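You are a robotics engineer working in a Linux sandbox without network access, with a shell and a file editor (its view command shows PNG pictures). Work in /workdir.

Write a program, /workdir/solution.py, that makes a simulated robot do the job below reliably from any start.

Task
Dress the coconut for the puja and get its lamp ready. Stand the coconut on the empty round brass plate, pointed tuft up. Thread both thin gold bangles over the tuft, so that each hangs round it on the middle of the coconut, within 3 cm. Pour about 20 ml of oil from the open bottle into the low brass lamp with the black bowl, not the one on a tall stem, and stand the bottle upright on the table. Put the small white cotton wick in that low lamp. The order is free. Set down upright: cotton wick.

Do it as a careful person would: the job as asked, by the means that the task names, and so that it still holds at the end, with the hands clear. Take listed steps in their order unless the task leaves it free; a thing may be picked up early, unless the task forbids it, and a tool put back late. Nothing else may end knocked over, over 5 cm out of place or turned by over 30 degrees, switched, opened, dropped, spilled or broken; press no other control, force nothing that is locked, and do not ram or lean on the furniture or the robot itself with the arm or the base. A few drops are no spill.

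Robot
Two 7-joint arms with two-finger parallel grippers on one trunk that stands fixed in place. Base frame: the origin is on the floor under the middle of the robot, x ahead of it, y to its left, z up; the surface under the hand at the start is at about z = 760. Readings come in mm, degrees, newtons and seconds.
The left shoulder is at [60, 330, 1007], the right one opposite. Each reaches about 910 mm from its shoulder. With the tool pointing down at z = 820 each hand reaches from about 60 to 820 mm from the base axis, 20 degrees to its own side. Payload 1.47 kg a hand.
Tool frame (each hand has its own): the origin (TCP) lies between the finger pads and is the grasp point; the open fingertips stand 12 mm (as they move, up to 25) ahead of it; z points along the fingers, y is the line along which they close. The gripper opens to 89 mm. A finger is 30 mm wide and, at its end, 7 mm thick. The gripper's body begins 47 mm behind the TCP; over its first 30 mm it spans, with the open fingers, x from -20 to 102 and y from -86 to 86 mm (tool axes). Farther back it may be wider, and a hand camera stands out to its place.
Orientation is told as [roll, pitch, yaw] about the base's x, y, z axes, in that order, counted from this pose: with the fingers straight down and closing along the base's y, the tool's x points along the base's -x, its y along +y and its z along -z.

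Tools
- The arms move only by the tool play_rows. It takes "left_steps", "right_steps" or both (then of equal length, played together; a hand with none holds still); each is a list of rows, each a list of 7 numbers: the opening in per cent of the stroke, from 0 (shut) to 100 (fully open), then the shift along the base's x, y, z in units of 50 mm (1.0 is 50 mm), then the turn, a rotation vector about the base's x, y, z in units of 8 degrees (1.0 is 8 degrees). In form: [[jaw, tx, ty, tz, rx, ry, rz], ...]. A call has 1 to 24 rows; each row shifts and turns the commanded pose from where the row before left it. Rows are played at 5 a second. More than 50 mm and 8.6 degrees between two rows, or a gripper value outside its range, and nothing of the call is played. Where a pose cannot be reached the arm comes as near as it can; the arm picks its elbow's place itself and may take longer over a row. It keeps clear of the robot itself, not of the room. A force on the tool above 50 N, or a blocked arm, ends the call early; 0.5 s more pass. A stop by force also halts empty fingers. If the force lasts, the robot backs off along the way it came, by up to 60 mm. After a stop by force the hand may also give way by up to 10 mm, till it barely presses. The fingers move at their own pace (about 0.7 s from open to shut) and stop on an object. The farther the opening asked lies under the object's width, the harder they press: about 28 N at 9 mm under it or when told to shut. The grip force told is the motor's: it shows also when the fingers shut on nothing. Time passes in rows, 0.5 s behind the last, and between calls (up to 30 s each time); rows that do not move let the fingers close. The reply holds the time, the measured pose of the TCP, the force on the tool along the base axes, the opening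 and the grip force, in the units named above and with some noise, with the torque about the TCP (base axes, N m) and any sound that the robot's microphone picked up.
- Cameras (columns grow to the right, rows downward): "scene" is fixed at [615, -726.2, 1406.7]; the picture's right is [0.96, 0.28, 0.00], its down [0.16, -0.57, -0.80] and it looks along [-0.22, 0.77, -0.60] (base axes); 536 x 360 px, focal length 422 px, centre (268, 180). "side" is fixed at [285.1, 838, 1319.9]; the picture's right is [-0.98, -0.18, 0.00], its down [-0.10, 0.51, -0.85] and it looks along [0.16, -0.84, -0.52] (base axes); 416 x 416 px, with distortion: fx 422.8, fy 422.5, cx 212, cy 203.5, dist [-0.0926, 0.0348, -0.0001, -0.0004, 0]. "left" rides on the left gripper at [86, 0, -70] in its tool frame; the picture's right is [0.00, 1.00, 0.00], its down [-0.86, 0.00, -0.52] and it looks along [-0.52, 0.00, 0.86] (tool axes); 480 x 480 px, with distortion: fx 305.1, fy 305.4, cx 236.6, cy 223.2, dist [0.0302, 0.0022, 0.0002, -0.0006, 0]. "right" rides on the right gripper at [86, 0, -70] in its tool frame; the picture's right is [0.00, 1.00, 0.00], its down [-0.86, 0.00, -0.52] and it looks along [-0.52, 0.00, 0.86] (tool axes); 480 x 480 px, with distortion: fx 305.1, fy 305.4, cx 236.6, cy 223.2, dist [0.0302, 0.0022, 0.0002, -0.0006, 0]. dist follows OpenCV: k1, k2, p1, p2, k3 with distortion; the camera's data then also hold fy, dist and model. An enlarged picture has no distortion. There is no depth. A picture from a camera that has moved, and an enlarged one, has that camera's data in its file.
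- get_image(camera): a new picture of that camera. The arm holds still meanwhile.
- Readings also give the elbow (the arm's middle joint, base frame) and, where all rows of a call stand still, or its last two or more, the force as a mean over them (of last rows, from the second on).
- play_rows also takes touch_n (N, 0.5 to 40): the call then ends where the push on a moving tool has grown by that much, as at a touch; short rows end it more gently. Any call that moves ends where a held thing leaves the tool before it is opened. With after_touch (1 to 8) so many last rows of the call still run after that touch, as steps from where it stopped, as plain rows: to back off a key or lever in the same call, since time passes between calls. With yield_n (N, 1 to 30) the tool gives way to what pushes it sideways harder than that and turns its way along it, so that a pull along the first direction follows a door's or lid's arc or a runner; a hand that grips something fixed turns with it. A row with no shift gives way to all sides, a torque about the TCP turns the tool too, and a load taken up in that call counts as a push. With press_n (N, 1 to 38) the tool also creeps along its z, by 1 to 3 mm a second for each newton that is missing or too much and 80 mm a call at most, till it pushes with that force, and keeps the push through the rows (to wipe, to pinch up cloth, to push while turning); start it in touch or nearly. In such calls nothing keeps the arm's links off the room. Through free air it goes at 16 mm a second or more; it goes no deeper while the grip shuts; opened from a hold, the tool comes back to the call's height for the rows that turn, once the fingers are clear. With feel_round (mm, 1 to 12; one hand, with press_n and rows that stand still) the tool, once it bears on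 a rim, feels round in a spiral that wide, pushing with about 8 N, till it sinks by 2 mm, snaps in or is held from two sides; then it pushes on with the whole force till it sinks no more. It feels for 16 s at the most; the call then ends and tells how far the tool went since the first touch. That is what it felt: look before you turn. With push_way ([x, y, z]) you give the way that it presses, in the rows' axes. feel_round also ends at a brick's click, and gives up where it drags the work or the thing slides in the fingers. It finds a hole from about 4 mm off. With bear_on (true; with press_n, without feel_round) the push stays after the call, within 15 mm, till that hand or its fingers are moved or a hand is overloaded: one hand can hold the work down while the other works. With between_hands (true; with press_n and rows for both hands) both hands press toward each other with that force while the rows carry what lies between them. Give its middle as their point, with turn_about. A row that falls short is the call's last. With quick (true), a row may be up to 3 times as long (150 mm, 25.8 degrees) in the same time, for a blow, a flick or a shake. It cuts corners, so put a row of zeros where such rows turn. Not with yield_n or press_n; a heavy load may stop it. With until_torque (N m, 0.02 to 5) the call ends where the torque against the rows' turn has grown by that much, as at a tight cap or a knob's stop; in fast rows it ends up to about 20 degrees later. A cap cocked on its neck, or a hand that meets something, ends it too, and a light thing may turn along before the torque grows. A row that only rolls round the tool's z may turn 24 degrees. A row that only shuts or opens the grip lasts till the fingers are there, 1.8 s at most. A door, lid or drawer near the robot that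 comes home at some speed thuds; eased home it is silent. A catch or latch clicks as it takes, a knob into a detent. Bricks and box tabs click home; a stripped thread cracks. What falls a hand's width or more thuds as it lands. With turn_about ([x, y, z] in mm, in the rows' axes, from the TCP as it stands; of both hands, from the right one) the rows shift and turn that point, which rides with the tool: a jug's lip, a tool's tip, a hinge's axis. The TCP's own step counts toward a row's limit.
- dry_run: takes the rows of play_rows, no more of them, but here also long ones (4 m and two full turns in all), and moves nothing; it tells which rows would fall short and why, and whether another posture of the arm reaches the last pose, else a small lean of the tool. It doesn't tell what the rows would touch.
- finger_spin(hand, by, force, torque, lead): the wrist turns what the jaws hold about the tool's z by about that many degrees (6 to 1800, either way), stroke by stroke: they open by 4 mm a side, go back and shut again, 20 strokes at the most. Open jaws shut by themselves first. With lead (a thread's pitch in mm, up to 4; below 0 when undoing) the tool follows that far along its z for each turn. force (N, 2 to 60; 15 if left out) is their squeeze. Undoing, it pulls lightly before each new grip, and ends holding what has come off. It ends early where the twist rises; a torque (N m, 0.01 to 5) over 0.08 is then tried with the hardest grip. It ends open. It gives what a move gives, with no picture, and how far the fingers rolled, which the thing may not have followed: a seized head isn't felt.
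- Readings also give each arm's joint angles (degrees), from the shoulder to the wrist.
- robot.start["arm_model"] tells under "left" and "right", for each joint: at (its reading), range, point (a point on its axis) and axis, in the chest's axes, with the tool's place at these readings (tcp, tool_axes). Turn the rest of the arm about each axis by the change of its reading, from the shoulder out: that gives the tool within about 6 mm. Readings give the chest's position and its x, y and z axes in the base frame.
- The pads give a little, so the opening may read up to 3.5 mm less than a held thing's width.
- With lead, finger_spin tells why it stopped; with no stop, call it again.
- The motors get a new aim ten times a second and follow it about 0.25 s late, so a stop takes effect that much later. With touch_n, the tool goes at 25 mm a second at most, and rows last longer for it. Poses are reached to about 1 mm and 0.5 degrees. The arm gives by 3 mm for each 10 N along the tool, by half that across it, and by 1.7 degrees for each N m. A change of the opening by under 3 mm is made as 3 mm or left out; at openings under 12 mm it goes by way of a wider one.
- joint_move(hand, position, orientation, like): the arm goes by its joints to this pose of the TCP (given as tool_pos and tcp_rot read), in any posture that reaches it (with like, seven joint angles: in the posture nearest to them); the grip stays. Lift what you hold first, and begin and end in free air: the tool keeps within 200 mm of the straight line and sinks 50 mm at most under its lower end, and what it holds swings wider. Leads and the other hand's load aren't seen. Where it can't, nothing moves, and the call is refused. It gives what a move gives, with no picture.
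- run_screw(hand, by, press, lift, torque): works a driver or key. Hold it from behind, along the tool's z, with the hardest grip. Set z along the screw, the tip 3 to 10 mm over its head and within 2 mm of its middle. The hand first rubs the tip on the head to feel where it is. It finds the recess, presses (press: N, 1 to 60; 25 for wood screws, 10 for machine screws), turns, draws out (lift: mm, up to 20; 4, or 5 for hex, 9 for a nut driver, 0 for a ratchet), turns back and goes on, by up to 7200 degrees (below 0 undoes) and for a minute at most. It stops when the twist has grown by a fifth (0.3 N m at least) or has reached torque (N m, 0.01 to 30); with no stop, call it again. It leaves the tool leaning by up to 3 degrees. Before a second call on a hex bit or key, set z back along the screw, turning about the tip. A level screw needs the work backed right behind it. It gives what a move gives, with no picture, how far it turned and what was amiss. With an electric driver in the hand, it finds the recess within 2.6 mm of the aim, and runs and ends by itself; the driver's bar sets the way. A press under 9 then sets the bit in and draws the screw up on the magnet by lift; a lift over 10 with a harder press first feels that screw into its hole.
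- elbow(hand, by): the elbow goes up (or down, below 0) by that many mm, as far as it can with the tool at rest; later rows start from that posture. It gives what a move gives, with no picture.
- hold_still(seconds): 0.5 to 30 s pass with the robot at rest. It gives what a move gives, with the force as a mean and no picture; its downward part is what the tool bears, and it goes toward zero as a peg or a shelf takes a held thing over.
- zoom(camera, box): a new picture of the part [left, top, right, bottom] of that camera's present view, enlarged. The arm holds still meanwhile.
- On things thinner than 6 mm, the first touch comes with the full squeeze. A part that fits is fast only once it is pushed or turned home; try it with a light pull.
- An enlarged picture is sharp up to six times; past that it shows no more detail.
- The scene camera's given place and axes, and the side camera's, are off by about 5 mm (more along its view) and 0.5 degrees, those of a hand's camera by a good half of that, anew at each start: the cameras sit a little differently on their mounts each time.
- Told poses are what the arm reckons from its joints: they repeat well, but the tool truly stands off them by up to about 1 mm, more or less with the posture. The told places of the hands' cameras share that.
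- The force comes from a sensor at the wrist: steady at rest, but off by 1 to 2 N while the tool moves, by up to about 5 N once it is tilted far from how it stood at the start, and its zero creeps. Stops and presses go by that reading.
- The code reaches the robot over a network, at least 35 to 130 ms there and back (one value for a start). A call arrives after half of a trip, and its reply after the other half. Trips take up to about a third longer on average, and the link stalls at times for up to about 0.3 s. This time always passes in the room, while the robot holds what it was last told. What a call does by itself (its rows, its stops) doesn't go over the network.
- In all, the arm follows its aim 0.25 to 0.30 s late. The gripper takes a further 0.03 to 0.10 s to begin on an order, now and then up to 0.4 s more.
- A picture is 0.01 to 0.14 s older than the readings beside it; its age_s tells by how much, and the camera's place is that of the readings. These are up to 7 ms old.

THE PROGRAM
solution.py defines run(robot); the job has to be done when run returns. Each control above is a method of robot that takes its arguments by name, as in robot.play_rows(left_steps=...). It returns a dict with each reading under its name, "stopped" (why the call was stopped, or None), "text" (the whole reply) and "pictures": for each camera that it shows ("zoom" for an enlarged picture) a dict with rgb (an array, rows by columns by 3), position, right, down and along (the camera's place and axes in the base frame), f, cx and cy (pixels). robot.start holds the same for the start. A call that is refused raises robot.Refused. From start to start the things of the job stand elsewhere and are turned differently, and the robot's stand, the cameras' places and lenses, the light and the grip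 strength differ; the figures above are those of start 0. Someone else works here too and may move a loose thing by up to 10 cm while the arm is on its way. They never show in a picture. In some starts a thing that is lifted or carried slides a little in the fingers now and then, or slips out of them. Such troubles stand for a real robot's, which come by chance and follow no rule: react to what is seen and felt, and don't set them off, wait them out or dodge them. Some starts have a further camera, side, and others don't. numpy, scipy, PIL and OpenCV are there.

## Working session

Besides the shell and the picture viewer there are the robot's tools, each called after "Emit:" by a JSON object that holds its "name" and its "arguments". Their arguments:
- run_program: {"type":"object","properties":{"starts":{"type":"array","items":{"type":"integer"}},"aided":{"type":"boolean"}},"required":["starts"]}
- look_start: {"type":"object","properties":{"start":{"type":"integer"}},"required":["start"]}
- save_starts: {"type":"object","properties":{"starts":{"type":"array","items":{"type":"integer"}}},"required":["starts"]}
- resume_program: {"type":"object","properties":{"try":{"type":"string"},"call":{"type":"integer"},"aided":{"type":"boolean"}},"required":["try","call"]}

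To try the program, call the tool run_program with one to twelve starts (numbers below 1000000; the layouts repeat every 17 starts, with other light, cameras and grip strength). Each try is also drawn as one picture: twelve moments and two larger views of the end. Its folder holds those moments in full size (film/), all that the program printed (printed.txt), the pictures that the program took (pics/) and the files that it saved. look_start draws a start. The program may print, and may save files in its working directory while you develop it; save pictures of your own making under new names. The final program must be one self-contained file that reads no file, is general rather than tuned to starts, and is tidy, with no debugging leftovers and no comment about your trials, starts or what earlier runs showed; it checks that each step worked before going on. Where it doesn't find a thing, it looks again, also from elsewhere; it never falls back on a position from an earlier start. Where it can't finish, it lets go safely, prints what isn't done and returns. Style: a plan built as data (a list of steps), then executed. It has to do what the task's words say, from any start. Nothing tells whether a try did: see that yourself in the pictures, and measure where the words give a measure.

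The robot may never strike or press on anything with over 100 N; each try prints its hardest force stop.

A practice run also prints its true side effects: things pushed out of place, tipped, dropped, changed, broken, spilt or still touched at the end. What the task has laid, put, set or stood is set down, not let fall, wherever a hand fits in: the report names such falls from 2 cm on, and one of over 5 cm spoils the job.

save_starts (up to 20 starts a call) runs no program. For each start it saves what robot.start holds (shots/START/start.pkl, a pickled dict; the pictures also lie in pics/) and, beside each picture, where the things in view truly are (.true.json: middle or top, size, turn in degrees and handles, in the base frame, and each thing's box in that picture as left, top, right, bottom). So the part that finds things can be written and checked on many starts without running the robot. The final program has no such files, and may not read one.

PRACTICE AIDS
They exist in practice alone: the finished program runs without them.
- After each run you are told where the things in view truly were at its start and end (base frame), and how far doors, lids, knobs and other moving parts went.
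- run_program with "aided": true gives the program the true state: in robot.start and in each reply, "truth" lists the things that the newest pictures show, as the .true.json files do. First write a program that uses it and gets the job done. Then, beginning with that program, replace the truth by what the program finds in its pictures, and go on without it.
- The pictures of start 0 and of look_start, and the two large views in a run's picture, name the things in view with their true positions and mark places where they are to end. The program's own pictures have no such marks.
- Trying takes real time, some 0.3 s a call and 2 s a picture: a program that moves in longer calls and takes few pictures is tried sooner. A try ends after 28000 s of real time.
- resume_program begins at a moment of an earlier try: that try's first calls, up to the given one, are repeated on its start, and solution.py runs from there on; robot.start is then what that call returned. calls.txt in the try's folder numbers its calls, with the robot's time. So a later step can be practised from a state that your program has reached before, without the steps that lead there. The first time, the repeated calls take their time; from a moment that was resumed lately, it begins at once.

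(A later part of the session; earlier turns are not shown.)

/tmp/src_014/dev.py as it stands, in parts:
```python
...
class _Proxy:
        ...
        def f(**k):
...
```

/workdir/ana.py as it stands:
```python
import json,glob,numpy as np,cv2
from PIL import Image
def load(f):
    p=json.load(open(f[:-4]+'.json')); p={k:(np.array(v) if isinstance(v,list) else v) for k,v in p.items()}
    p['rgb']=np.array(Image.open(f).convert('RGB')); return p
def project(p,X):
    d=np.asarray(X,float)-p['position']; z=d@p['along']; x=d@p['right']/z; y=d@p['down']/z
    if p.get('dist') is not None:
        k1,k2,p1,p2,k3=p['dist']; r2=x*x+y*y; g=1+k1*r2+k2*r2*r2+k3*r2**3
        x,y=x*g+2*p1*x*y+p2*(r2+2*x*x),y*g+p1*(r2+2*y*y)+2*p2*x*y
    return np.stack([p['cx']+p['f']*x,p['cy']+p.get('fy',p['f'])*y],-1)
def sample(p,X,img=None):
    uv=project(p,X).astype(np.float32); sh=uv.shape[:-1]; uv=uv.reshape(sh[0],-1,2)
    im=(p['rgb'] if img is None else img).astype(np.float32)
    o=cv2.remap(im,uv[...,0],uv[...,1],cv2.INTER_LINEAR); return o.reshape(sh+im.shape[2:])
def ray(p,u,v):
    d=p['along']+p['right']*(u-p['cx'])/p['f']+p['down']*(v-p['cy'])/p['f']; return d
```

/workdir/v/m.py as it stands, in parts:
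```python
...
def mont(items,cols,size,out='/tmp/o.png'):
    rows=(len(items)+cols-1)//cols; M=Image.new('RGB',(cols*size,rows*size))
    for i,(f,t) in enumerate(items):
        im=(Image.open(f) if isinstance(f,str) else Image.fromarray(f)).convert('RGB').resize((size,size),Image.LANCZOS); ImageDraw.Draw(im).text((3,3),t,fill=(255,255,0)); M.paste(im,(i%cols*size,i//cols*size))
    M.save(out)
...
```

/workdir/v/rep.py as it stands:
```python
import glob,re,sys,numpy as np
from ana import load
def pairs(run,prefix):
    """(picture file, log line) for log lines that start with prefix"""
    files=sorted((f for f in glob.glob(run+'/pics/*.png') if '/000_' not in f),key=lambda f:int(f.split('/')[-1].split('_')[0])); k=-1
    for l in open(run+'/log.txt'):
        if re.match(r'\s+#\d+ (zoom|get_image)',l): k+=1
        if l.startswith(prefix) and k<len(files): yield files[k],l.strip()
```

```bash
cd /workdir; cat src/e_gauge.py src/g_run.py src/dev.py build.py; grep -v '^ ' runs/017_start103/log.txt
```

```text
# ---------------------------------------------------------------- measuring the oil

# The inside of the lamp's bowl: radius, height over the table, and the ml that fill it so far.
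BOWL = np.array([(6, 22, 0.2), (20, 22, 1), (26, 22.2, 2), (28, 23, 3), (29.5, 25, 8),
                 (32, 29, 20), (33.25, 31, 26.5), (34.5, 34.5, 39), (35, 36.5, 47)])
FAINT_EDGE, DARK_EDGE = 0.035, 0.22   # steps in brightness at the edge of running oil and of oil at rest
MENISCUS_ML = 5.0                     # oil at rest creeps up the wall and reads so much too high
LAMP_RIM = Mark(43, "brass", (36.5, 39), "brass", [(39, 41.5)], -0.2)


class Gauge:
    """A hand camera that reads the oil in the lamp off its edge on the far wall of the bowl."""

    def __init__(self, body, hand, lamp):
        self.body, self.hand, self.lamp = body, hand, lamp
        self.lamp = self.find_rim(self.look(), 24, 0.25)
        arc = np.r_[0, np.cumsum(np.hypot(*np.diff(BOWL[:, :2], axis=0).T))]
        radius, height, self.ml = (np.interp(np.arange(0, arc[-1], 0.2), arc, column) for column in BOWL.T)
        spokes = np.array([way(hand.pose.heading + turn) for turn in range(-70, 71, 2)])
        self.wall = self.lamp + radius[:, None, None] * spokes + height[:, None, None] * UP

    @staticmethod
    def stand(hand, lamp):
        """Where the hand watches from: its own side, flat enough to see under the bottle's neck."""
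        heading = -90 * hand.side
        return Pose.placing(CAMERA, lamp - 322 * way(heading) + 300 * UP, heading, 56)

    def look(self):
        return self.body.look_closely(self.hand, self.lamp + 30 * UP, 60)

    def find_rim(self, view, reach, step):
        found = view.find(LAMP_RIM, self.lamp, reach, step)
        dbg('rim', found[:1])
        ensure(found and apart(found[0].at, self.lamp) < reach - 1, "the lamp is not where it was")
        return found[0].at

    def read(self):
        """The ml of oil in the lamp."""
        view = self.look()
        self.find_rim(view, 7, 1.0)
        light = cv2.blur(view.sample(view.green, self.wall), (3, 3))
        rise = np.median(light[6:] - light[:-6], axis=1)
        dbg('rise', round(float(rise.max()), 3), round(self.ml[rise.argmax() + 3], 1))
        if rise.max() < FAINT_EDGE:
            return 0.0
        return max(0.0, float(self.ml[rise.argmax() + 3]) - MENISCUS_ML * (rise.max() > DARK_EDGE))


# ---------------------------------------------------------------- the plan

Step = namedtuple("Step", "name action arguments tries")
PLAN = [
    Step("pour the oil and stand the bottle back", Job.pour_oil, {"ml": 20.0}, 5),
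    Step("stand the coconut on the plate", Job.stand_coconut, {}, 8),
    Step("thread the first bangle", Job.thread_bangle, {"count": 1}, 6),
    Step("thread the second bangle", Job.thread_bangle, {"count": 2}, 6),
    Step("stand the wick in the lamp", Job.place_wick, {}, 8),
    Step("see that the coconut is still on the plate", Job.stand_coconut, {}, 3),
    Step("see that the bottle still stands", Job.see_bottle, {}, 1),
    Step("take the hands clear", Job.withdraw, {}, 3),
]


def execute(robot, job, step):
    """Tries a step until it goes through; returns whether it did."""
    for job.setbacks in range(step.tries):
        try:
            step.action(job, **step.arguments)
            return True
        except (Setback, robot.Refused) as trouble:
            print(f"{step.name}: {trouble}")
            dbg('SETBACK', step.name, trouble)
    return False


def run(robot):
    robot = dbg_start(robot)  # dbg
    job = Job(robot)
    undone = [step.name for step in PLAN if not execute(robot, job, step)]
    print("Not done: " + "; ".join(undone) if undone else "All steps are done.")
_LOG = None
def dbg(*a):
    if _LOG:
        with np.printoptions(precision=1, suppress=True, legacy='1.25'):
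            print(*a, file=_LOG, flush=True)
class _Proxy:
    def __init__(s, r): s.r = r; s.start = r.start; s.Refused = r.Refused; s.n = 0
    def __getattr__(s, name):
        def f(**k):
            s.n += 1
            r = getattr(s.r, name)(**k)
            if name == 'play_rows':
                o = [f"#{s.n} t{r['t']}", len(k.get('left_steps') or k.get('right_steps'))]
                for h in ('left', 'right'):
                    if h + '_steps' in k:
                        o += [h[0], r[h+'_tool_pos'], 'F', r[h+'_wrist_force'], 'w', r[h+'_width'], 'J', [round(j) for j in r[h+'_joint angles']]]
                if r['stopped']: o.append('STOP ' + r['stopped'][:110])
                o += [l[:200] for l in r['text'].split('\n') if 'short' in l or 'sound' in l or 'heard' in l]
                dbg('   ', *o)
            elif name in ('get_image', 'zoom'): dbg('    ', f"#{s.n}", name, k['camera'])
            return r
        return f
def dbg_start(robot):
    global _LOG
    _LOG = open('log.txt', 'w')
    return _Proxy(robot)
import glob,sys,re
src=''.join(open(f).read() for f in sorted(glob.glob('/workdir/src/[a-z]_*.py')))
if sys.argv[1:]==['final']:
    src=''.join(l for l in src.splitlines(True) if not re.match(r'\s*dbg\(',l) and not l.rstrip().endswith('# dbg'))
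else:
    src+='\n\n'+open('/workdir/src/dev.py').read()+''.join('\n'+open(f).read() for f in sys.argv[1:])
open('/workdir/solution.py','w').write(src); compile(src,'s','exec'); print(src.count('\n'),'lines')
plate [(0.86, [543.0, 39.0]), (0.69, [544.0, 21.0])]
coconut [(0.71, [586.0, 388.0])]
lamp [(0.52, [640.0, -268.0])]
bottle [(0.75, [483.0, -494.0])]
bangle [(0.6, [474.0, 244.0]), (0.73, [489.0, -142.0])]
wick [(0.97, [570.0, 516.0])]
edge 365.0
confirm bottle [ 483.  -493.5  760. ] [Sighting(score=0.9037328958511353, at=array([ 480. , -492.5,  760. ]))]
confirm lamp [ 640.5 -268.5  760. ] [Sighting(score=0.8763390779495239, at=array([ 642., -267.,  760.]))]
pour plan 0.0 Pose(at=array([ 476.1, -495.6,  832. ]), heading=38.84830861653519, tilt=65) 66.17806490212833
dry {}
rim [Sighting(score=0.3507896065711975, at=array([ 643.5, -260.8,  760. ]))]
confirm bottle [ 480.  -492.5  760. ] [Sighting(score=0.7081249356269836, at=array([ 484., -491.,  760.]))]
confirm bottle [ 484. -491.  760.] [Sighting(score=0.8172032237052917, at=array([ 485., -491.,  760.]))]
confirm bottle [ 485. -491.  760.] [Sighting(score=0.9454134106636047, at=array([ 484.5, -491. ,  760. ]))]
in hand 0.91 [6.  0.5 0. ]
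in hand 0.86 [ 7.5  1.  -2. ]
in hand 0.92 [6.  0.5 0. ]
in hand 0.9 [6. 0. 0.]
in hand 0.85 [6. 0. 0.]
rim [Sighting(score=0.3254297971725464, at=array([ 643.5, -260.8,  760. ]))]
rise 0.016 43.5
poured 0.0 82
rim [Sighting(score=0.32425737380981445, at=array([ 643.5, -260.8,  760. ]))]
rise 0.012 44.2
pour 49.2 82.5 0.0 0.0
rim [Sighting(score=0.32319313287734985, at=array([ 643.5, -260.8,  760. ]))]
rise 0.01 43.5
pour 50.2 83.0 0.0 0.0
rim [Sighting(score=0.324734091758728, at=array([ 643.5, -260.8,  760. ]))]
rise 0.009 41.9
pour 51.3 83.5 0.0 0.0
rim [Sighting(score=0.3244481086730957, at=array([ 643.5, -260.8,  760. ]))]
rise 0.011 38.2
pour 52.3 84.0 0.0 0.0
rim [Sighting(score=0.32569026947021484, at=array([ 643.5, -260.8,  760. ]))]
rise 0.012 43.5
pour 53.3 84.5 0.0 0.0
rim [Sighting(score=0.3236621022224426, at=array([ 643.5, -260.8,  760. ]))]
rise 0.011 43.5
pour 54.4 85.0 0.0 0.0
rim [Sighting(score=0.32420849800109863, at=array([ 643.5, -260.8,  760. ]))]
rise 0.01 44.2
pour 55.4 85.5 0.0 0.0
rim [Sighting(score=0.32074445486068726, at=array([ 643.5, -260.8,  760. ]))]
rise 0.01 43.5
pour 56.4 86.0 0.0 0.0
rim [Sighting(score=0.32271093130111694, at=array([ 643.5, -260.8,  760. ]))]
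rise 0.012 42.7
pour 57.4 86.5 0.0 0.0
rim [Sighting(score=0.3214196562767029, at=array([ 643.5, -260.8,  760. ]))]
rise 0.009 43.5
pour 58.4 87.0 0.0 0.0
rim [Sighting(score=0.3258848786354065, at=array([ 643.5, -260.8,  760. ]))]
rise 0.011 43.5
pour 59.4 87.5 0.0 0.0
rim [Sighting(score=0.3255653381347656, at=array([ 643.5, -260.8,  760. ]))]
rise 0.008 43.5
pour 60.5 88.0 0.0 0.0
rim [Sighting(score=0.3235417604446411, at=array([ 643.5, -260.8,  760. ]))]
rise 0.009 44.2
pour 61.9 88.5 0.0 0.0
rim [Sighting(score=0.3283843994140625, at=array([ 643.5, -260.8,  760. ]))]
rise 0.007 44.2
pour 63.0 89.0 0.0 0.0
rim [Sighting(score=0.3063771724700928, at=array([ 643.5, -260.8,  760. ]))]
rise 0.007 42.7
pour 64.0 89.5 0.0 0.0
rim [Sighting(score=0.2999584674835205, at=array([ 643.5, -260.8,  760. ]))]
rise 0.008 38.8
pour 65.0 90.0 0.0 0.0
rim [Sighting(score=0.3086255192756653, at=array([ 643.5, -260.8,  760. ]))]
rise 0.008 43.5
pour 66.0 90.5 0.0 0.0
rim [Sighting(score=0.29968076944351196, at=array([ 643.5, -260.8,  760. ]))]
rise 0.014 2.2
pour 67.0 91.0 0.0 0.0
rim [Sighting(score=0.31525033712387085, at=array([ 643.5, -260.8,  760. ]))]
rise 0.077 6.7
pour 68.0 91.5 6.7 4.35
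rim [Sighting(score=0.29958128929138184, at=array([ 643.5, -260.8,  760. ]))]
rise 0.089 7.5
pour 69.0 91.2 7.5 2.04
rim [Sighting(score=0.3047305941581726, at=array([ 643.5, -260.8,  760. ]))]
rise 0.123 10.4
pour 70.1 91.07 10.4 2.44
rim [Sighting(score=0.3160325288772583, at=array([ 643.5, -260.8,  760. ]))]
rise 0.174 11.4
pour 71.2 90.86 11.4 1.45
rim [Sighting(score=0.31472915410995483, at=array([ 643.5, -260.8,  760. ]))]
rise 0.179 11.9
pour 72.2 90.85 11.9 0.84
rim [Sighting(score=0.3238506317138672, at=array([ 643.5, -260.8,  760. ]))]
rise 0.15 14.0
pour 73.2 90.97 14.0 1.62
rim [Sighting(score=0.3018341064453125, at=array([ 643.5, -260.8,  760. ]))]
rise 0.154 14.5
pour 74.2 90.92 14.5 0.9
rim [Sighting(score=0.3193167448043823, at=array([ 643.5, -260.8,  760. ]))]
rise 0.162 14.5
pour 75.2 91.02 14.5 0.31
rim [Sighting(score=0.30599117279052734, at=array([ 643.5, -260.8,  760. ]))]
rise 0.164 15.0
pour 76.2 91.24 15.0 0.44
rim [Sighting(score=0.3017346262931824, at=array([ 643.5, -260.8,  760. ]))]
rise 0.176 14.5
pour 77.2 91.43 15.0 0.15
rim [Sighting(score=0.30209171772003174, at=array([ 643.5, -260.8,  760. ]))]
rise 0.188 15.0
pour 78.2 91.68 15.0 0.05
rim [Sighting(score=0.30878812074661255, at=array([ 643.5, -260.8,  760. ]))]
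rise 0.167 15.5
pour 79.2 91.93 15.5 0.35
rim [Sighting(score=0.3041829466819763, at=array([ 643.5, -260.8,  760. ]))]
rise 0.222 16.0
pour 80.3 92.14 15.5 0.12
rim [Sighting(score=0.28576725721359253, at=array([ 643.5, -260.8,  760. ]))]
rise 0.147 17.5
pour 81.2 92.39 17.5 1.51
rim [Sighting(score=0.2958754897117615, at=array([ 643.5, -260.8,  760. ]))]
rise 0.183 19.0
pour 82.3 92.37 19.0 1.43
rim [Sighting(score=0.3257511854171753, at=array([ 643.5, -260.8,  760. ]))]
rise 0.302 23.9
poured 18.928976342464566 90.36925033372313
confirm bottle [ 484.5 -491.   760. ] [Sighting(score=0.9390689134597778, at=array([ 480.5, -494. ,  760. ]))]
plate [(0.86, [543.0, 38.0]), (0.67, [544.0, 21.0])]
coconut [(0.73, [585.0, 388.0])]
lamp []
bottle [(0.79, [483.0, -495.0])]
bangle [(0.62, [474.0, 244.0]), (0.73, [488.0, -142.0])]
wick [(0.96, [570.0, 516.0])]
edge 365.0
confirm plate [543.   37.5 760. ] [Sighting(score=0.8475395441055298, at=array([547.,  32., 760.]))]
confirm coconut [585.  388.5 760. ] [Sighting(score=0.8765672445297241, at=array([580.5, 385.5, 760. ]))]
spokes 2.6814334
unfolded left Pose(at=array([ 480.3,  199.9, 1080.2]), heading=-89.85717162276325, tilt=51.80023451413528) [  -3.9   -9.3   -3.4  120.3   51.3   82.4 -110.7] 131.0 None
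unfolded right Pose(at=array([ 480.2, -199.9, 1080.1]), heading=89.73608132799329, tilt=51.900526561312795) [  -4.    -9.3   -3.4  120.4   51.4   82.4 -110.7] 134.2 None
cradle [(50, 125.8), (60, 136.8), (70, 93.4), (80, 39.7), (90, 23.0), (100, 35.0), (110, 48.5), (120, 76.1), (130, 115.1)]
dry {}
confirm coconut [580.5 385.5 760. ] []
SETBACK stand the coconut on the plate the coconut is not where it was
plate [(0.86, [543.0, 39.0]), (0.7, [544.0, 21.0])]
coconut [(0.38, [507.0, 519.0])]
lamp []
bottle [(0.78, [483.0, -495.0])]
bangle [(0.62, [474.0, 244.0]), (0.72, [489.0, -142.0])]
wick []
edge 365.0
confirm plate [543.  39. 760.] [Sighting(score=0.8635092377662659, at=array([546.5,  32. , 760. ]))]
confirm coconut [507. 519. 760.] [Sighting(score=0.7548441886901855, at=array([506. , 528.5, 760. ]))]
spokes 0.6887024
SETBACK stand the coconut on the plate the coconut is not upright
plate [(0.85, [543.0, 39.0]), (0.7, [544.0, 21.0])]
coconut [(0.38, [507.0, 520.0])]
lamp []
bottle [(0.76, [483.0, -495.0])]
bangle [(0.57, [474.0, 244.0]), (0.72, [489.0, -142.0])]
wick []
edge 365.0
confirm plate [543.  39. 760.] [Sighting(score=0.8591309785842896, at=array([546.5,  32. , 760. ]))]
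confirm coconut [507.  520.5 760. ] [Sighting(score=0.7501016855239868, at=array([506.5, 527. , 760. ]))]
spokes 0.6736801
SETBACK stand the coconut on the plate the coconut is not upright
plate [(0.86, [543.0, 39.0]), (0.69, [544.0, 21.0])]
coconut [(0.37, [507.0, 519.0])]
lamp []
bottle [(0.78, [483.0, -495.0])]
bangle [(0.61, [474.0, 244.0]), (0.73, [489.0, -142.0])]
wick []
edge 365.0
confirm plate [543.  39. 760.] [Sighting(score=0.8670733571052551, at=array([547.,  32., 760.]))]
confirm coconut [507. 519. 760.] [Sighting(score=0.7591524124145508, at=array([506.5, 527. , 760. ]))]
spokes 0.6520934
SETBACK stand the coconut on the plate the coconut is not upright
plate [(0.85, [543.0, 39.0]), (0.69, [544.0, 21.0])]
coconut [(0.37, [507.0, 519.0])]
lamp []
bottle [(0.76, [483.0, -495.0])]
bangle [(0.61, [474.0, 244.0]), (0.7, [489.0, -142.0])]
wick []
edge 365.0
confirm plate [543.  39. 760.] [Sighting(score=0.869009256362915, at=array([546.5,  32.5, 760. ]))]
confirm coconut [507. 519. 760.] [Sighting(score=0.760532021522522, at=array([506.5, 527. , 760. ]))]
spokes 0.6762783
SETBACK stand the coconut on the plate the coconut is not upright
plate [(0.86, [543.0, 39.0]), (0.7, [544.0, 21.0])]
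coconut [(0.38, [507.0, 520.0])]
lamp []
bottle [(0.8, [483.0, -495.0])]
bangle [(0.62, [474.0, 244.0]), (0.72, [489.0, -142.0])]
wick []
edge 365.0
confirm plate [543.  39. 760.] [Sighting(score=0.8663322329521179, at=array([547. ,  32.5, 760. ]))]
confirm coconut [507.  520.5 760. ] [Sighting(score=0.759667694568634, at=array([506.5, 527.5, 760. ]))]
spokes 0.6496827
SETBACK stand the coconut on the plate the coconut is not upright
plate [(0.86, [543.0, 39.0]), (0.69, [544.0, 21.0])]
coconut [(0.38, [507.0, 519.0])]
lamp []
bottle [(0.79, [483.0, -495.0])]
bangle [(0.6, [474.0, 244.0]), (0.73, [489.0, -142.0])]
wick []
edge 365.0
confirm plate [543.  39. 760.] [Sighting(score=0.8669484257698059, at=array([547. ,  32.5, 760. ]))]
confirm coconut [507. 519. 760.] [Sighting(score=0.7448921203613281, at=array([506.5, 527. , 760. ]))]
spokes 0.6947943
SETBACK stand the coconut on the plate the coconut is not upright
plate [(0.86, [543.0, 39.0]), (0.69, [544.0, 21.0])]
coconut [(0.36, [507.0, 520.0])]
lamp []
bottle [(0.76, [483.0, -495.0])]
bangle [(0.64, [474.0, 244.0]), (0.72, [489.0, -142.0])]
wick []
edge 365.0
confirm plate [543.  39. 760.] [Sighting(score=0.8789543509483337, at=array([547. ,  32.5, 760. ]))]
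confirm coconut [507.  520.5 760. ] [Sighting(score=0.745984673500061, at=array([506. , 527.5, 760. ]))]
< truncated lines 331-500 >
...)]
coconut [(0.39, [507.0, 519.0]), (0.73, [508.0, 526.0])]
lamp [(0.55, [640.0, -268.0]), (0.62, [640.0, -266.0])]
bottle [(0.77, [483.0, -496.0]), (0.76, [482.0, -495.0])]
bangle [(0.6, [474.0, 244.0]), (0.74, [489.0, -142.0]), (0.64, [474.0, 248.0]), (0.3, [488.0, -141.0]), (0.71, [476.0, 243.0]), (0.62, [488.0, -129.0]), (0.69, [489.0, -141.0])]
wick []
edge 365.0
plate [(0.86, [543.0, 39.0]), (0.68, [544.0, 21.0]), (0.9, [544.0, 36.0]), (0.88, [546.0, 26.0])]
coconut [(0.39, [507.0, 519.0]), (0.73, [508.0, 526.0]), (0.52, [506.0, 514.0])]
lamp [(0.55, [640.0, -268.0]), (0.62, [640.0, -266.0])]
bottle [(0.77, [483.0, -496.0]), (0.76, [482.0, -495.0]), (0.44, [483.0, -495.0])]
bangle [(0.6, [474.0, 244.0]), (0.74, [489.0, -142.0]), (0.64, [474.0, 248.0]), (0.3, [488.0, -141.0]), (0.71, [476.0, 243.0]), (0.62, [488.0, -129.0]), (0.69, [489.0, -141.0]), (0.38, [474.0, 244.0]), (0.8, [488.0, -142.0])]
wick []
edge 360.0
SETBACK stand the wick in the lamp could not find the wick
plate [(0.86, [543.0, 39.0]), (0.68, [544.0, 21.0])]
coconut [(0.38, [507.0, 520.0])]
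lamp []
bottle [(0.76, [483.0, -495.0])]
bangle [(0.64, [474.0, 244.0]), (0.74, [489.0, -142.0])]
wick []
edge 365.0
plate [(0.86, [543.0, 39.0]), (0.68, [544.0, 21.0])]
coconut [(0.38, [507.0, 520.0]), (0.73, [508.0, 526.0])]
lamp [(0.54, [640.0, -268.0])]
bottle [(0.76, [483.0, -495.0]), (0.76, [482.0, -495.0])]
bangle [(0.64, [474.0, 244.0]), (0.74, [489.0, -142.0]), (0.6, [474.0, 248.0])]
wick []
edge 365.0
plate [(0.86, [543.0, 39.0]), (0.67, [544.0, 22.0])]
coconut [(0.4, [507.0, 520.0])]
lamp []
bottle [(0.78, [483.0, -495.0])]
bangle [(0.64, [474.0, 244.0]), (0.7, [489.0, -142.0])]
wick []
edge 365.0
plate [(0.86, [543.0, 39.0]), (0.67, [544.0, 22.0])]
coconut [(0.4, [507.0, 520.0]), (0.73, [508.0, 526.0])]
lamp [(0.51, [642.0, -268.0])]
bottle [(0.78, [483.0, -495.0]), (0.74, [483.0, -495.0])]
bangle [(0.64, [474.0, 244.0]), (0.7, [489.0, -142.0]), (0.64, [474.0, 248.0])]
wick []
edge 365.0
plate [(0.86, [543.0, 39.0]), (0.67, [544.0, 22.0]), (0.9, [544.0, 36.0]), (0.87, [546.0, 26.0])]
coconut [(0.4, [507.0, 520.0]), (0.73, [508.0, 526.0])]
lamp [(0.51, [642.0, -268.0]), (0.62, [640.0, -266.0])]
bottle [(0.78, [483.0, -495.0]), (0.74, [483.0, -495.0])]
bangle [(0.64, [474.0, 244.0]), (0.7, [489.0, -142.0]), (0.64, [474.0, 248.0]), (0.7, [476.0, 243.0]), (0.63, [488.0, -129.0]), (0.64, [489.0, -141.0])]
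wick []
edge 365.0
plate [(0.86, [543.0, 39.0]), (0.67, [544.0, 22.0]), (0.9, [544.0, 36.0]), (0.87, [546.0, 26.0])]
coconut [(0.4, [507.0, 520.0]), (0.73, [508.0, 526.0]), (0.52, [504.0, 513.0])]
lamp [(0.51, [642.0, -268.0]), (0.62, [640.0, -266.0])]
bottle [(0.78, [483.0, -495.0]), (0.74, [483.0, -495.0]), (0.46, [483.0, -495.0])]
bangle [(0.64, [474.0, 244.0]), (0.7, [489.0, -142.0]), (0.64, [474.0, 248.0]), (0.7, [476.0, 243.0]), (0.63, [488.0, -129.0]), (0.64, [489.0, -141.0]), (0.36, [472.0, 244.0]), (0.79, [488.0, -141.0])]
wick []
edge 360.0
SETBACK stand the wick in the lamp could not find the wick
plate [(0.86, [543.0, 39.0]), (0.69, [544.0, 22.0])]
coconut [(0.36, [507.0, 519.0])]
lamp []
bottle [(0.78, [483.0, -495.0])]
bangle [(0.6, [474.0, 244.0]), (0.73, [489.0, -142.0])]
wick []
edge 365.0
plate [(0.86, [543.0, 39.0]), (0.69, [544.0, 22.0])]
coconut [(0.36, [507.0, 519.0]), (0.73, [508.0, 526.0])]
lamp [(0.54, [640.0, -268.0])]
bottle [(0.78, [483.0, -495.0]), (0.77, [482.0, -495.0])]
bangle [(0.6, [474.0, 244.0]), (0.73, [489.0, -142.0]), (0.64, [474.0, 248.0])]
wick []
edge 365.0
plate [(0.85, [543.0, 39.0]), (0.68, [544.0, 22.0])]
coconut [(0.39, [507.0, 519.0])]
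lamp []
bottle [(0.79, [483.0, -495.0])]
bangle [(0.63, [474.0, 244.0]), (0.73, [489.0, -141.0])]
wick []
edge 365.0
plate [(0.85, [543.0, 39.0]), (0.68, [544.0, 22.0])]
coconut [(0.39, [507.0, 519.0]), (0.73, [508.0, 526.0])]
lamp [(0.54, [640.0, -268.0])]
bottle [(0.79, [483.0, -495.0]), (0.76, [482.0, -495.0])]
bangle [(0.63, [474.0, 244.0]), (0.73, [489.0, -141.0]), (0.61, [474.0, 248.0])]
wick []
edge 365.0
plate [(0.85, [543.0, 39.0]), (0.68, [544.0, 22.0]), (0.9, [544.0, 36.0]), (0.87, [546.0, 26.0])]
coconut [(0.39, [507.0, 519.0]), (0.73, [508.0, 526.0])]
lamp [(0.54, [640.0, -268.0]), (0.61, [640.0, -266.0])]
bottle [(0.79, [483.0, -495.0]), (0.76, [482.0, -495.0])]
bangle [(0.63, [474.0, 244.0]), (0.73, [489.0, -141.0]), (0.61, [474.0, 248.0]), (0.7, [476.0, 242.0]), (0.67, [488.0, -129.0]), (0.66, [488.0, -141.0])]
wick []
edge 365.0
plate [(0.85, [543.0, 39.0]), (0.68, [544.0, 22.0]), (0.9, [544.0, 36.0]), (0.87, [546.0, 26.0])]
coconut [(0.39, [507.0, 519.0]), (0.73, [508.0, 526.0]), (0.52, [504.0, 514.0])]
lamp [(0.54, [640.0, -268.0]), (0.61, [640.0, -266.0])]
bottle [(0.79, [483.0, -495.0]), (0.76, [482.0, -495.0]), (0.44, [483.0, -495.0])]
bangle [(0.63, [474.0, 244.0]), (0.73, [489.0, -141.0]), (0.61, [474.0, 248.0]), (0.7, [476.0, 242.0]), (0.67, [488.0, -129.0]), (0.66, [488.0, -141.0]), (0.35, [474.0, 244.0]), (0.78, [488.0, -142.0])]
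wick []
edge 360.0
SETBACK stand the wick in the lamp could not find the wick
plate [(0.86, [543.0, 39.0]), (0.67, [544.0, 22.0])]
coconut [(0.38, [507.0, 520.0])]
lamp []
bottle [(0.79, [483.0, -495.0])]
bangle [(0.61, [474.0, 244.0]), (0.7, [489.0, -142.0])]
wick []
edge 365.0
plate [(0.86, [543.0, 39.0]), (0.67, [544.0, 22.0])]
coconut [(0.38, [507.0, 520.0]), (0.72, [508.0, 526.0])]
lamp [(0.54, [640.0, -268.0])]
bottle [(0.79, [483.0, -495.0]), (0.76, [482.0, -495.0])]
bangle [(0.61, [474.0, 244.0]), (0.7, [489.0, -142.0]), (0.63, [474.0, 248.0])]
wick []
edge 365.0
plate [(0.86, [543.0, 39.0]), (0.68, [544.0, 22.0])]
coconut [(0.38, [506.0, 519.0])]
lamp []
bottle [(0.78, [483.0, -496.0])]
bangle [(0.65, [474.0, 244.0]), (0.71, [489.0, -142.0])]
wick []
edge 365.0
plate [(0.86, [543.0, 39.0]), (0.68, [544.0, 22.0])]
coconut [(0.38, [506.0, 519.0]), (0.73, [508.0, 526.0])]
lamp [(0.54, [640.0, -270.0])]
bottle [(0.78, [483.0, -496.0]), (0.75, [482.0, -495.0])]
bangle [(0.65, [474.0, 244.0]), (0.71, [489.0, -142.0]), (0.64, [474.0, 248.0])]
wick []
edge 365.0
plate [(0.86, [543.0, 39.0]), (0.68, [544.0, 22.0]), (0.9, [544.0, 36.0]), (0.87, [544.0, 26.0])]
coconut [(0.38, [506.0, 519.0]), (0.73, [508.0, 526.0])]
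lamp [(0.54, [640.0, -270.0]), (0.61, [640.0, -266.0])]
bottle [(0.78, [483.0, -496.0]), (0.75, [482.0, -495.0])]
bangle [(0.65, [474.0, 244.0]), (0.71, [489.0, -142.0]), (0.64, [474.0, 248.0]), (0.7, [476.0, 242.0]), (0.65, [488.0, -129.0]), (0.62, [488.0, -141.0])]
wick []
edge 365.0
plate [(0.86, [543.0, 39.0]), (0.68, [544.0, 22.0]), (0.9, [544.0, 36.0]), (0.87, [544.0, 26.0])]
coconut [(0.38, [506.0, 519.0]), (0.73, [508.0, 526.0]), (0.52, [504.0, 514.0])]
lamp [(0.54, [640.0, -270.0]), (0.61, [640.0, -266.0])]
bottle [(0.78, [483.0, -496.0]), (0.75, [482.0, -495.0]), (0.44, [483.0, -495.0])]
bangle [(0.65, [474.0, 244.0]), (0.71, [489.0, -142.0]), (0.64, [474.0, 248.0]), (0.7, [476.0, 242.0]), (0.65, [488.0, -129.0]), (0.62, [488.0, -141.0]), (0.39, [472.0, 244.0]), (0.75, [488.0, -142.0])]
wick []
edge 360.0
SETBACK stand the wick in the lamp could not find the wick
plate [(0.86, [543.0, 39.0]), (0.68, [544.0, 22.0])]
coconut [(0.38, [507.0, 519.0])]
lamp []
bottle [(0.79, [483.0, -495.0])]
bangle [(0.58, [474.0, 244.0]), (0.71, [489.0, -142.0])]
wick []
edge 365.0
plate [(0.86, [543.0, 39.0]), (0.68, [544.0, 22.0])]
coconut [(0.38, [507.0, 519.0]), (0.72, [508.0, 526.0])]
lamp [(0.54, [640.0, -270.0])]
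bottle [(0.79, [483.0, -495.0]), (0.76, [482.0, -495.0])]
bangle [(0.58, [474.0, 244.0]), (0.71, [489.0, -142.0]), (0.61, [474.0, 248.0])]
wick []
edge 365.0
plate [(0.85, [543.0, 39.0]), (0.68, [544.0, 22.0])]
coconut [(0.35, [507.0, 519.0])]
lamp []
bottle [(0.8, [483.0, -495.0])]
bangle [(0.65, [474.0, 244.0]), (0.73, [489.0, -142.0])]
wick []
edge 365.0
plate [(0.85, [543.0, 39.0]), (0.68, [544.0, 22.0])]
coconut [(0.35, [507.0, 519.0]), (0.72, [508.0, 526.0])]
lamp [(0.54, [640.0, -270.0])]
bottle [(0.8, [483.0, -495.0]), (0.75, [482.0, -495.0])]
bangle [(0.65, [474.0, 244.0]), (0.73, [489.0, -142.0]), (0.64, [474.0, 248.0])]
wick []
edge 365.0
plate [(0.85, [543.0, 39.0]), (0.68, [544.0, 22.0]), (0.9, [544.0, 36.0]), (0.87, [546.0, 26.0])]
coconut [(0.35, [507.0, 519.0]), (0.72, [508.0, 526.0])]
lamp [(0.54, [640.0, -270.0]), (0.61, [640.0, -266.0])]
bottle [(0.8, [483.0, -495.0]), (0.75, [482.0, -495.0])]
bangle [(0.65, [474.0, 244.0]), (0.73, [489.0, -142.0]), (0.64, [474.0, 248.0]), (0.7, [476.0, 243.0]), (0.61, [488.0, -129.0]), (0.71, [488.0, -141.0])]
wick []
edge 365.0
plate [(0.85, [543.0, 39.0]), (0.68, [544.0, 22.0]), (0.9, [544.0, 36.0]), (0.87, [546.0, 26.0])]
coconut [(0.35, [507.0, 519.0]), (0.72, [508.0, 526.0]), (0.53, [506.0, 514.0])]
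lamp [(0.54, [640.0, -270.0]), (0.61, [640.0, -266.0])]
bottle [(0.8, [483.0, -495.0]), (0.75, [482.0, -495.0]), (0.41, [483.0, -495.0])]
bangle [(0.65, [474.0, 244.0]), (0.73, [489.0, -142.0]), (0.64, [474.0, 248.0]), (0.7, [476.0, 243.0]), (0.61, [488.0, -129.0]), (0.71, [488.0, -141.0]), (0.41, [472.0, 244.0]), (0.78, [488.0, -142.0])]
wick []
edge 360.0
SETBACK stand the wick in the lamp could not find the wick
plate [(0.86, [543.0, 39.0]), (0.68, [544.0, 22.0])]
coconut [(0.35, [507.0, 519.0])]
lamp []
bottle [(0.78, [483.0, -495.0])]
bangle [(0.57, [474.0, 244.0]), (0.71, [489.0, -142.0])]
wick []
edge 365.0
plate [(0.86, [543.0, 39.0]), (0.68, [544.0, 22.0])]
coconut [(0.35, [507.0, 519.0]), (0.72, [508.0, 526.0])]
lamp [(0.54, [640.0, -270.0])]
bottle [(0.78, [483.0, -495.0]), (0.77, [482.0, -495.0])]
bangle [(0.57, [474.0, 244.0]), (0.71, [489.0, -142.0]), (0.62, [474.0, 248.0])]
wick []
edge 365.0
plate [(0.85, [543.0, 39.0]), (0.68, [544.0, 22.0])]
coconut [(0.37, [507.0, 519.0])]
lamp []
bottle [(0.8, [483.0, -495.0])]
bangle [(0.59, [474.0, 244.0]), (0.71, [489.0, -142.0])]
wick []
edge 365.0
plate [(0.85, [543.0, 39.0]), (0.68, [544.0, 22.0])]
coconut [(0.37, [507.0, 519.0]), (0.73, [508.0, 526.0])]
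lamp [(0.54, [642.0, -268.0])]
bottle [(0.8, [483.0, -495.0]), (0.75, [482.0, -495.0])]
bangle [(0.59, [474.0, 244.0]), (0.71, [489.0, -142.0]), (0.65, [474.0, 248.0])]
wick []
edge 365.0
plate [(0.85, [543.0, 39.0]), (0.68, [544.0, 22.0]), (0.9, [544.0, 36.0]), (0.88, [546.0, 26.0])]
coconut [(0.37, [507.0, 519.0]), (0.73, [508.0, 526.0])]
lamp [(0.54, [642.0, -268.0]), (0.61, [640.0, -266.0])]
bottle [(0.8, [483.0, -495.0]), (0.75, [482.0, -495.0])]
bangle [(0.59, [474.0, 244.0]), (0.71, [489.0, -142.0]), (0.65, [474.0, 248.0]), (0.68, [476.0, 242.0]), (0.62, [488.0, -129.0]), (0.71, [489.0, -141.0])]
wick []
edge 365.0
plate [(0.85, [543.0, 39.0]), (0.68, [544.0, 22.0]), (0.9, [544.0, 36.0]), (0.88, [546.0, 26.0])]
coconut [(0.37, [507.0, 519.0]), (0.73, [508.0, 526.0]), (0.51, [506.0, 516.0])]
lamp [(0.54, [642.0, -268.0]), (0.61, [640.0, -266.0])]
bottle [(0.8, [483.0, -495.0]), (0.75, [482.0, -495.0]), (0.42, [483.0, -495.0])]
bangle [(0.59, [474.0, 244.0]), (0.71, [489.0, -142.0]), (0.65, [474.0, 248.0]), (0.68, [476.0, 242.0]), (0.62, [488.0, -129.0]), (0.71, [489.0, -141.0]), (0.42, [472.0, 243.0]), (0.77, [488.0, -142.0])]
wick []
edge 360.0
SETBACK stand the wick in the lamp could not find the wick
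plate [(0.85, [543.0, 38.0]), (0.67, [544.0, 22.0])]
coconut [(0.39, [507.0, 520.0])]
lamp []
bottle [(0.79, [483.0, -495.0])]
bangle [(0.6, [474.0, 244.0]), (0.74, [489.0, -142.0])]
wick []
edge 365.0
plate [(0.85, [543.0, 38.0]), (0.67, [544.0, 22.0])]
coconut [(0.39, [507.0, 520.0]), (0.73, [508.0, 526.0])]
lamp [(0.53, [640.0, -268.0])]
bottle [(0.79, [483.0, -495.0]), (0.76, [482.0, -495.0])]
bangle [(0.6, [474.0, 244.0]), (0.74, [489.0, -142.0]), (0.65, [474.0, 248.0])]
wick []
edge 365.0
plate [(0.86, [543.0, 38.0]), (0.68, [544.0, 22.0])]
coconut [(0.39, [507.0, 519.0])]
lamp []
bottle [(0.79, [483.0, -495.0])]
bangle [(0.61, [474.0, 244.0]), (0.72, [489.0, -141.0])]
wick []
edge 365.0
plate [(0.86, [543.0, 38.0]), (0.68, [544.0, 22.0])]
coconut [(0.39, [507.0, 519.0]), (0.71, [508.0, 526.0])]
lamp [(0.54, [640.0, -270.0])]
bottle [(0.79, [483.0, -495.0]), (0.77, [482.0, -495.0])]
bangle [(0.61, [474.0, 244.0]), (0.72, [489.0, -141.0]), (0.63, [474.0, 248.0])]
wick []
edge 365.0
plate [(0.86, [543.0, 38.0]), (0.68, [544.0, 22.0]), (0.9, [544.0, 36.0]), (0.87, [546.0, 26.0])]
coconut [(0.39, [507.0, 519.0]), (0.71, [508.0, 526.0])]
lamp [(0.54, [640.0, -270.0]), (0.61, [640.0, -266.0])]
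bottle [(0.79, [483.0, -495.0]), (0.77, [482.0, -495.0])]
bangle [(0.61, [474.0, 244.0]), (0.72, [489.0, -141.0]), (0.63, [474.0, 248.0]), (0.71, [476.0, 243.0]), (0.61, [488.0, -129.0]), (0.68, [488.0, -141.0])]
wick []
edge 365.0
plate [(0.86, [543.0, 38.0]), (0.68, [544.0, 22.0]), (0.9, [544.0, 36.0]), (0.87, [546.0, 26.0])]
coconut [(0.39, [507.0, 519.0]), (0.71, [508.0, 526.0]), (0.53, [506.0, 516.0])]
lamp [(0.54, [640.0, -270.0]), (0.61, [640.0, -266.0])]
bottle [(0.79, [483.0, -495.0]), (0.77, [482.0, -495.0]), (0.51, [483.0, -495.0])]
bangle [(0.61, [474.0, 244.0]), (0.72, [489.0, -141.0]), (0.63, [474.0, 248.0]), (0.71, [476.0, 243.0]), (0.61, [488.0, -129.0]), (0.68, [488.0, -141.0]), (0.35, [472.0, 244.0]), (0.74, [488.0, -141.0])]
wick []
edge 360.0
SETBACK stand the wick in the lamp could not find the wick
plate [(0.86, [543.0, 39.0]), (0.68, [544.0, 22.0])]
coconut [(0.41, [507.0, 520.0])]
lamp []
bottle [(0.79, [483.0, -495.0])]
bangle [(0.57, [474.0, 244.0]), (0.7, [489.0, -142.0])]
wick []
edge 365.0
confirm plate [543.  39. 760.] [Sighting(score=0.8508886098861694, at=array([546.5,  32. , 760. ]))]
confirm coconut [507.  520.5 760. ] [Sighting(score=0.7485313415527344, at=array([506. , 528.5, 760. ]))]
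spokes 0.6973452
SETBACK see that the coconut is still on the plate the coconut is not upright
plate [(0.85, [543.0, 39.0]), (0.67, [544.0, 22.0])]
coconut [(0.37, [507.0, 520.0])]
lamp []
bottle [(0.78, [483.0, -495.0])]
bangle [(0.62, [474.0, 244.0]), (0.73, [489.0, -142.0])]
wick []
edge 365.0
confirm plate [543.  39. 760.] [Sighting(score=0.864812970161438, at=array([547.,  32., 760.]))]
confirm coconut [507.  520.5 760. ] [Sighting(score=0.7485774755477905, at=array([506., 527., 760.]))]
spokes 0.69242066
SETBACK see that the coconut is still on the plate the coconut is not upright
plate [(0.85, [543.0, 39.0]), (0.67, [544.0, 22.0])]
coconut [(0.37, [506.0, 519.0])]
lamp []
bottle [(0.78, [483.0, -495.0])]
bangle [(0.6, [474.0, 244.0]), (0.72, [489.0, -142.0])]
wick []
edge 365.0
confirm plate [543.  39. 760.] [Sighting(score=0.8576546907424927, at=array([547.,  32., 760.]))]
confirm coconut [505.5 519.  760. ] [Sighting(score=0.7605782747268677, at=array([506. , 528.5, 760. ]))]
spokes 0.6846141
SETBACK see that the coconut is still on the plate the coconut is not upright
plate [(0.85, [543.0, 39.0]), (0.67, [544.0, 22.0])]
coconut [(0.36, [507.0, 519.0])]
lamp []
bottle [(0.76, [483.0, -495.0])]
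bangle [(0.58, [474.0, 244.0]), (0.72, [489.0, -142.0])]
wick []
edge 365.0
```

```bash
cd /workdir; awk '/spokes 2.68/{f=1} f{print} /coconut is not upright/{if(f) exit}' runs/017_start103/log.txt | cut -c1-330; cat v/m.py; ls runs/017_start103 runs/017_start103/film; cat runs/017_start103/printed.txt | head -30; head -5 runs/017_start103/calls.txt
```

```text
spokes 2.6814334
    #120 t127.6 9 l [373.1, 280.6, 1143.4] F [0.7, -0.3, 1.1] w 88.8 J [19, -60, -3, 146, -14, 58, 20] r [373.0, -279.4, 1142.4] F [0.1, 0.2, -0.2] w 88.3 J [6, -60, 5, 147, -2, 57, 10]
unfolded left Pose(at=array([ 480.3,  199.9, 1080.2]), heading=-89.85717162276325, tilt=51.80023451413528) [  -3.9   -9.3   -3.4  120.3   51.3   82.4 -110.7] 131.0 None
unfolded right Pose(at=array([ 480.2, -199.9, 1080.1]), heading=89.73608132799329, tilt=51.900526561312795) [  -4.    -9.3   -3.4  120.4   51.4   82.4 -110.7] 134.2 None
cradle [(50, 125.8), (60, 136.8), (70, 93.4), (80, 39.7), (90, 23.0), (100, 35.0), (110, 48.5), (120, 76.1), (130, 115.1)]
dry {}
    #124 t138.8 19 l [580.3, 460.4, 964.6] F [1.1, -0.8, 1.7] w 88.8 J [-23, 34, -14, 80, 48, 102, -132] r [579.4, 310.7, 964.3] F [0.1, 0.2, 0.2] w 88.3 J [38, 56, 13, 52, 40, 41, -72]
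    #125 t139.7 1 l [580.2, 460.1, 960.7] F [1.0, -0.4, 1.8] w 88.8 J [-23, 34, -14, 81, 48, 101, -133] r [579.7, 311.0, 960.6] F [0.3, 0.2, -0.1] w 88.3 J [38, 56, 14, 52, 40, 41, -72]
    #126 t141.1 4 l [580.2, 460.4, 915.5] F [0.9, -0.4, 1.8] w 88.8 J [-23, 37, -13, 83, 48, 97, -136] r [580.1, 310.6, 914.8] F [0.3, 0.3, 0.2] w 88.3 J [37, 59, 16, 55, 42, 37, -77]
     #127 get_image left
confirm coconut [580.5 385.5 760. ] []
SETBACK stand the coconut on the plate the coconut is not where it was
    #128 t142.6 3 l [579.5, 460.4, 964.6] F [1.0, -0.6, 1.5] w 88.8 J [-24, 34, -13, 81, 47, 101, -132] r [579.6, 311.0, 965.2] F [0.1, 0.2, 0.0] w 88.3 J [38, 56, 14, 52, 39, 41, -72]
    #129 t147.9 23 l [372.6, 280.3, 1142.7] F [0.8, -0.3, 1.1] w 88.8 J [-32, -69, 23, 145, 34, 66, -20] r [372.6, -279.9, 1142.9] F [0.1, 0.4, -0.2] w 88.3 J [2, -61, 7, 147, 2, 57, 6]
     #130 get_image left
     #131 get_image right
plate [(0.86, [543.0, 39.0]), (0.7, [544.0, 21.0])]
coconut [(0.38, [507.0, 519.0])]
lamp []
bottle [(0.78, [483.0, -495.0])]
bangle [(0.62, [474.0, 244.0]), (0.72, [489.0, -142.0])]
wick []
edge 365.0
    #132 t151.6 10 l [496.7, 66.4, 1008.6] F [0.6, -0.4, 0.8] w 88.8 J [-44, -25, 68, 125, 36, 47, -26] r [373.3, -313.3, 1142.7] F [0.4, 0.3, -0.2] w 88.3 J [1, -62, 2, 148, 1, 57, 2]
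     #133 zoom left
confirm plate [543.  39. 760.] [Sighting(score=0.8635092377662659, at=array([546.5,  32. , 760. ]))]
    #134 t155.8 16 l [457.5, 498.1, 1007.7] F [0.5, -0.8, 0.1] w 88.8 J [-65, -31, 38, 140, 29, 45, -22]
     #135 zoom left
confirm coconut [507. 519. 760.] [Sighting(score=0.7548441886901855, at=array([506. , 528.5, 760. ]))]
spokes 0.6887024
SETBACK stand the coconut on the plate the coconut is not upright
import sys; sys.path.insert(0,'/workdir'); sys.path.insert(0,'/workdir/v')
from rep import pairs
from PIL import Image, ImageDraw
import glob
def mont(items,cols,size,out='/tmp/o.png'):
    rows=(len(items)+cols-1)//cols; M=Image.new('RGB',(cols*size,rows*size))
    for i,(f,t) in enumerate(items):
        im=(Image.open(f) if isinstance(f,str) else Image.fromarray(f)).convert('RGB').resize((size,size),Image.LANCZOS); ImageDraw.Draw(im).text((3,3),t,fill=(255,255,0)); M.paste(im,(i%cols*size,i//cols*size))
    M.save(out)
if __name__=='__main__':
    items=[]
    for run in sorted(glob.glob('runs/'+sys.argv[1])):
        for f,l in pairs(run,sys.argv[2]):
            if len(sys.argv)<6 or sys.argv[5] in l: items.append((f,run[-3:]+' '+f.split('/')[-1][:3]))
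    mont(items[:30],int(sys.argv[3]),int(sys.argv[4])); print(len(items))
runs/017_start103:
calls.txt
film
film.png
log.txt
pics
printed.txt
solution.py

runs/017_start103/film:
00_0s.png
01_26s.png
02_59s.png
03_80s.png
04_108s.png
05_143s.png
06_206s.png
07_266s.png
08_333s.png
09_415s.png
10_582s.png
11_651s.png
stand the coconut on the plate: the coconut is not where it was
stand the coconut on the plate: the coconut is not upright
stand the coconut on the plate: the coconut is not upright
stand the coconut on the plate: the coconut is not upright
stand the coconut on the plate: the coconut is not upright
stand the coconut on the plate: the coconut is not upright
stand the coconut on the plate: the coconut is not upright
stand the coconut on the plate: the coconut is not upright
thread the first bangle: a pose is out of reach
thread the first bangle: a pose is out of reach
thread the first bangle: a pose is out of reach
thread the first bangle: a pose is out of reach
thread the first bangle: a pose is out of reach
thread the first bangle: a pose is out of reach
thread the second bangle: a pose is out of reach
thread the second bangle: a pose is out of reach
thread the second bangle: a pose is out of reach
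thread the second bangle: a pose is out of reach
thread the second bangle: a pose is out of reach
thread the second bangle: a pose is out of reach
stand the wick in the lamp: could not find the wick
stand the wick in the lamp: could not find the wick
stand the wick in the lamp: could not find the wick
stand the wick in the lamp: could not find the wick
stand the wick in the lamp: could not find the wick
stand the wick in the lamp: could not find the wick
stand the wick in the lamp: could not find the wick
stand the wick in the lamp: could not find the wick
see that the coconut is still on the plate: the coconut is not upright
see that the coconut is still on the plate: the coconut is not upright
1 5.4 s play_rows
2 9.1 s play_rows
3 9.2 s get_image
4 9.4 s get_image
5 12.7 s play_rows
```

View /workdir/runs/017_start103/film.png

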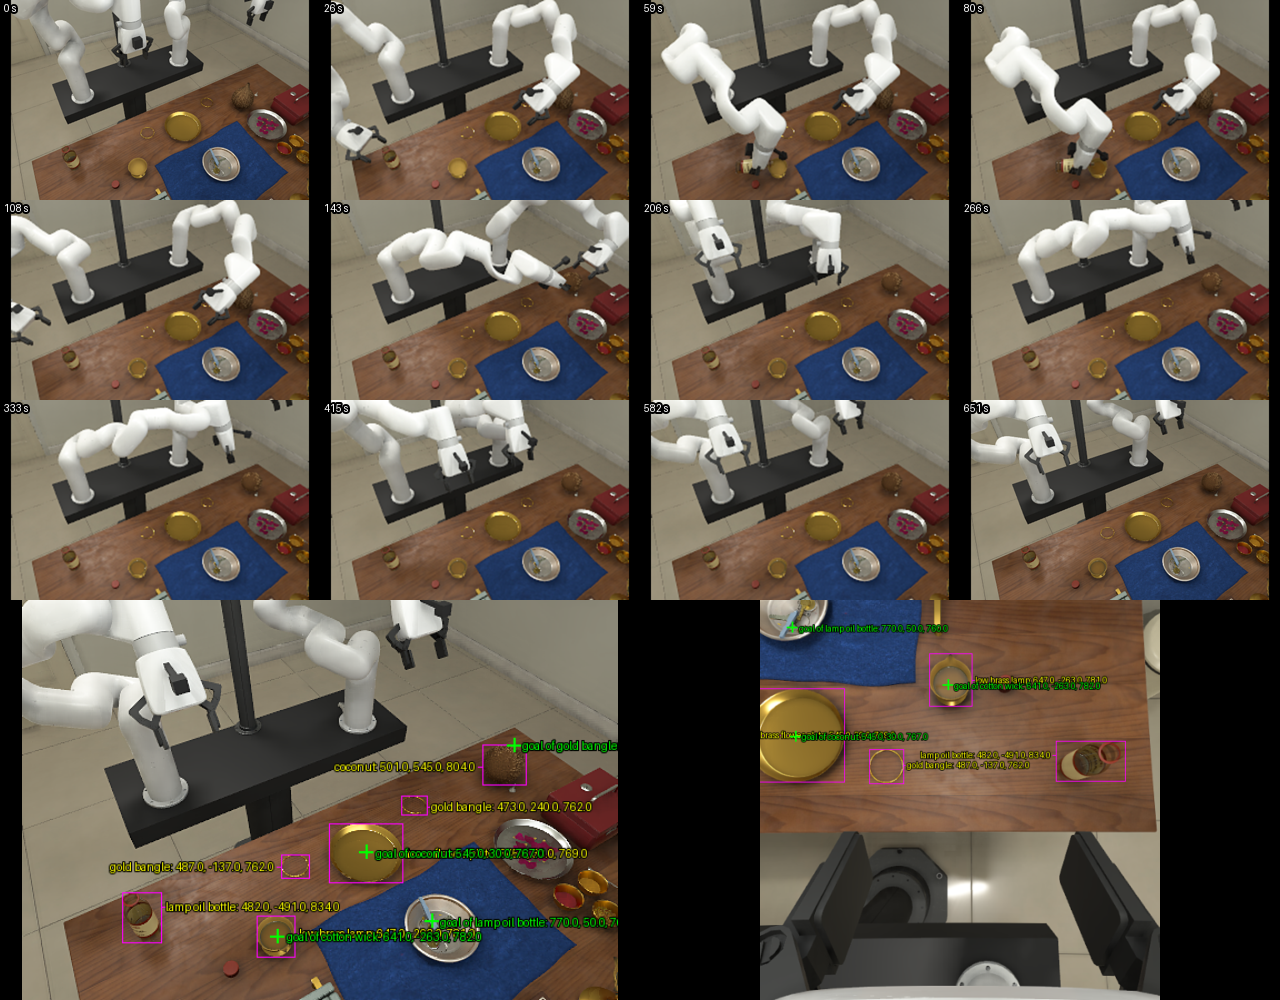

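```bash
cd /workdir; cat v/rep.py; ls runs/017_start103/pics | sed -n 1,400p | grep -n png | sed -n 55,75p; python3 v/m.py '017_start103' 'confirm coconut' 3 480 | head; python3 - <<'E'
import sys; sys.path[:0]=['/workdir','/workdir/v']
from rep import pairs
from m import mont
p=pairs('runs/017_start103','confirm coconut')[:3]
print(p)
mont([(f,f[-14:]) for f,l in p]+[('runs/017_start103/film/05_143s.png','143')],2,560)
E
```

```text
import glob,re,sys,numpy as np
from ana import load
def pairs(run,prefix):
    """(picture file, log line) for log lines that start with prefix"""
    files=sorted((f for f in glob.glob(run+'/pics/*.png') if '/000_' not in f),key=lambda f:int(f.split('/')[-1].split('_')[0])); k=-1
    for l in open(run+'/log.txt'):
        if re.match(r'\s+#\d+ (zoom|get_image)',l): k+=1
        if l.startswith(prefix) and k<len(files): yield files[k],l.strip()
110:133_left.png
112:134_right.png
114:136_zoom.png
116:139_zoom.png
118:148_left.png
120:152_left.png
122:153_right.png
124:156_zoom.png
126:158_zoom.png
128:160_left.png
130:161_right.png
132:164_zoom.png
134:166_zoom.png
136:168_left.png
138:169_right.png
140:172_zoom.png
142:174_zoom.png
144:176_left.png
146:177_right.png
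148:180_zoom.png
150:182_zoom.png
12Traceback (most recent call last):
  File "<stdin>", line 4, in <module>
TypeError: 'generator' object is not subscriptable
```

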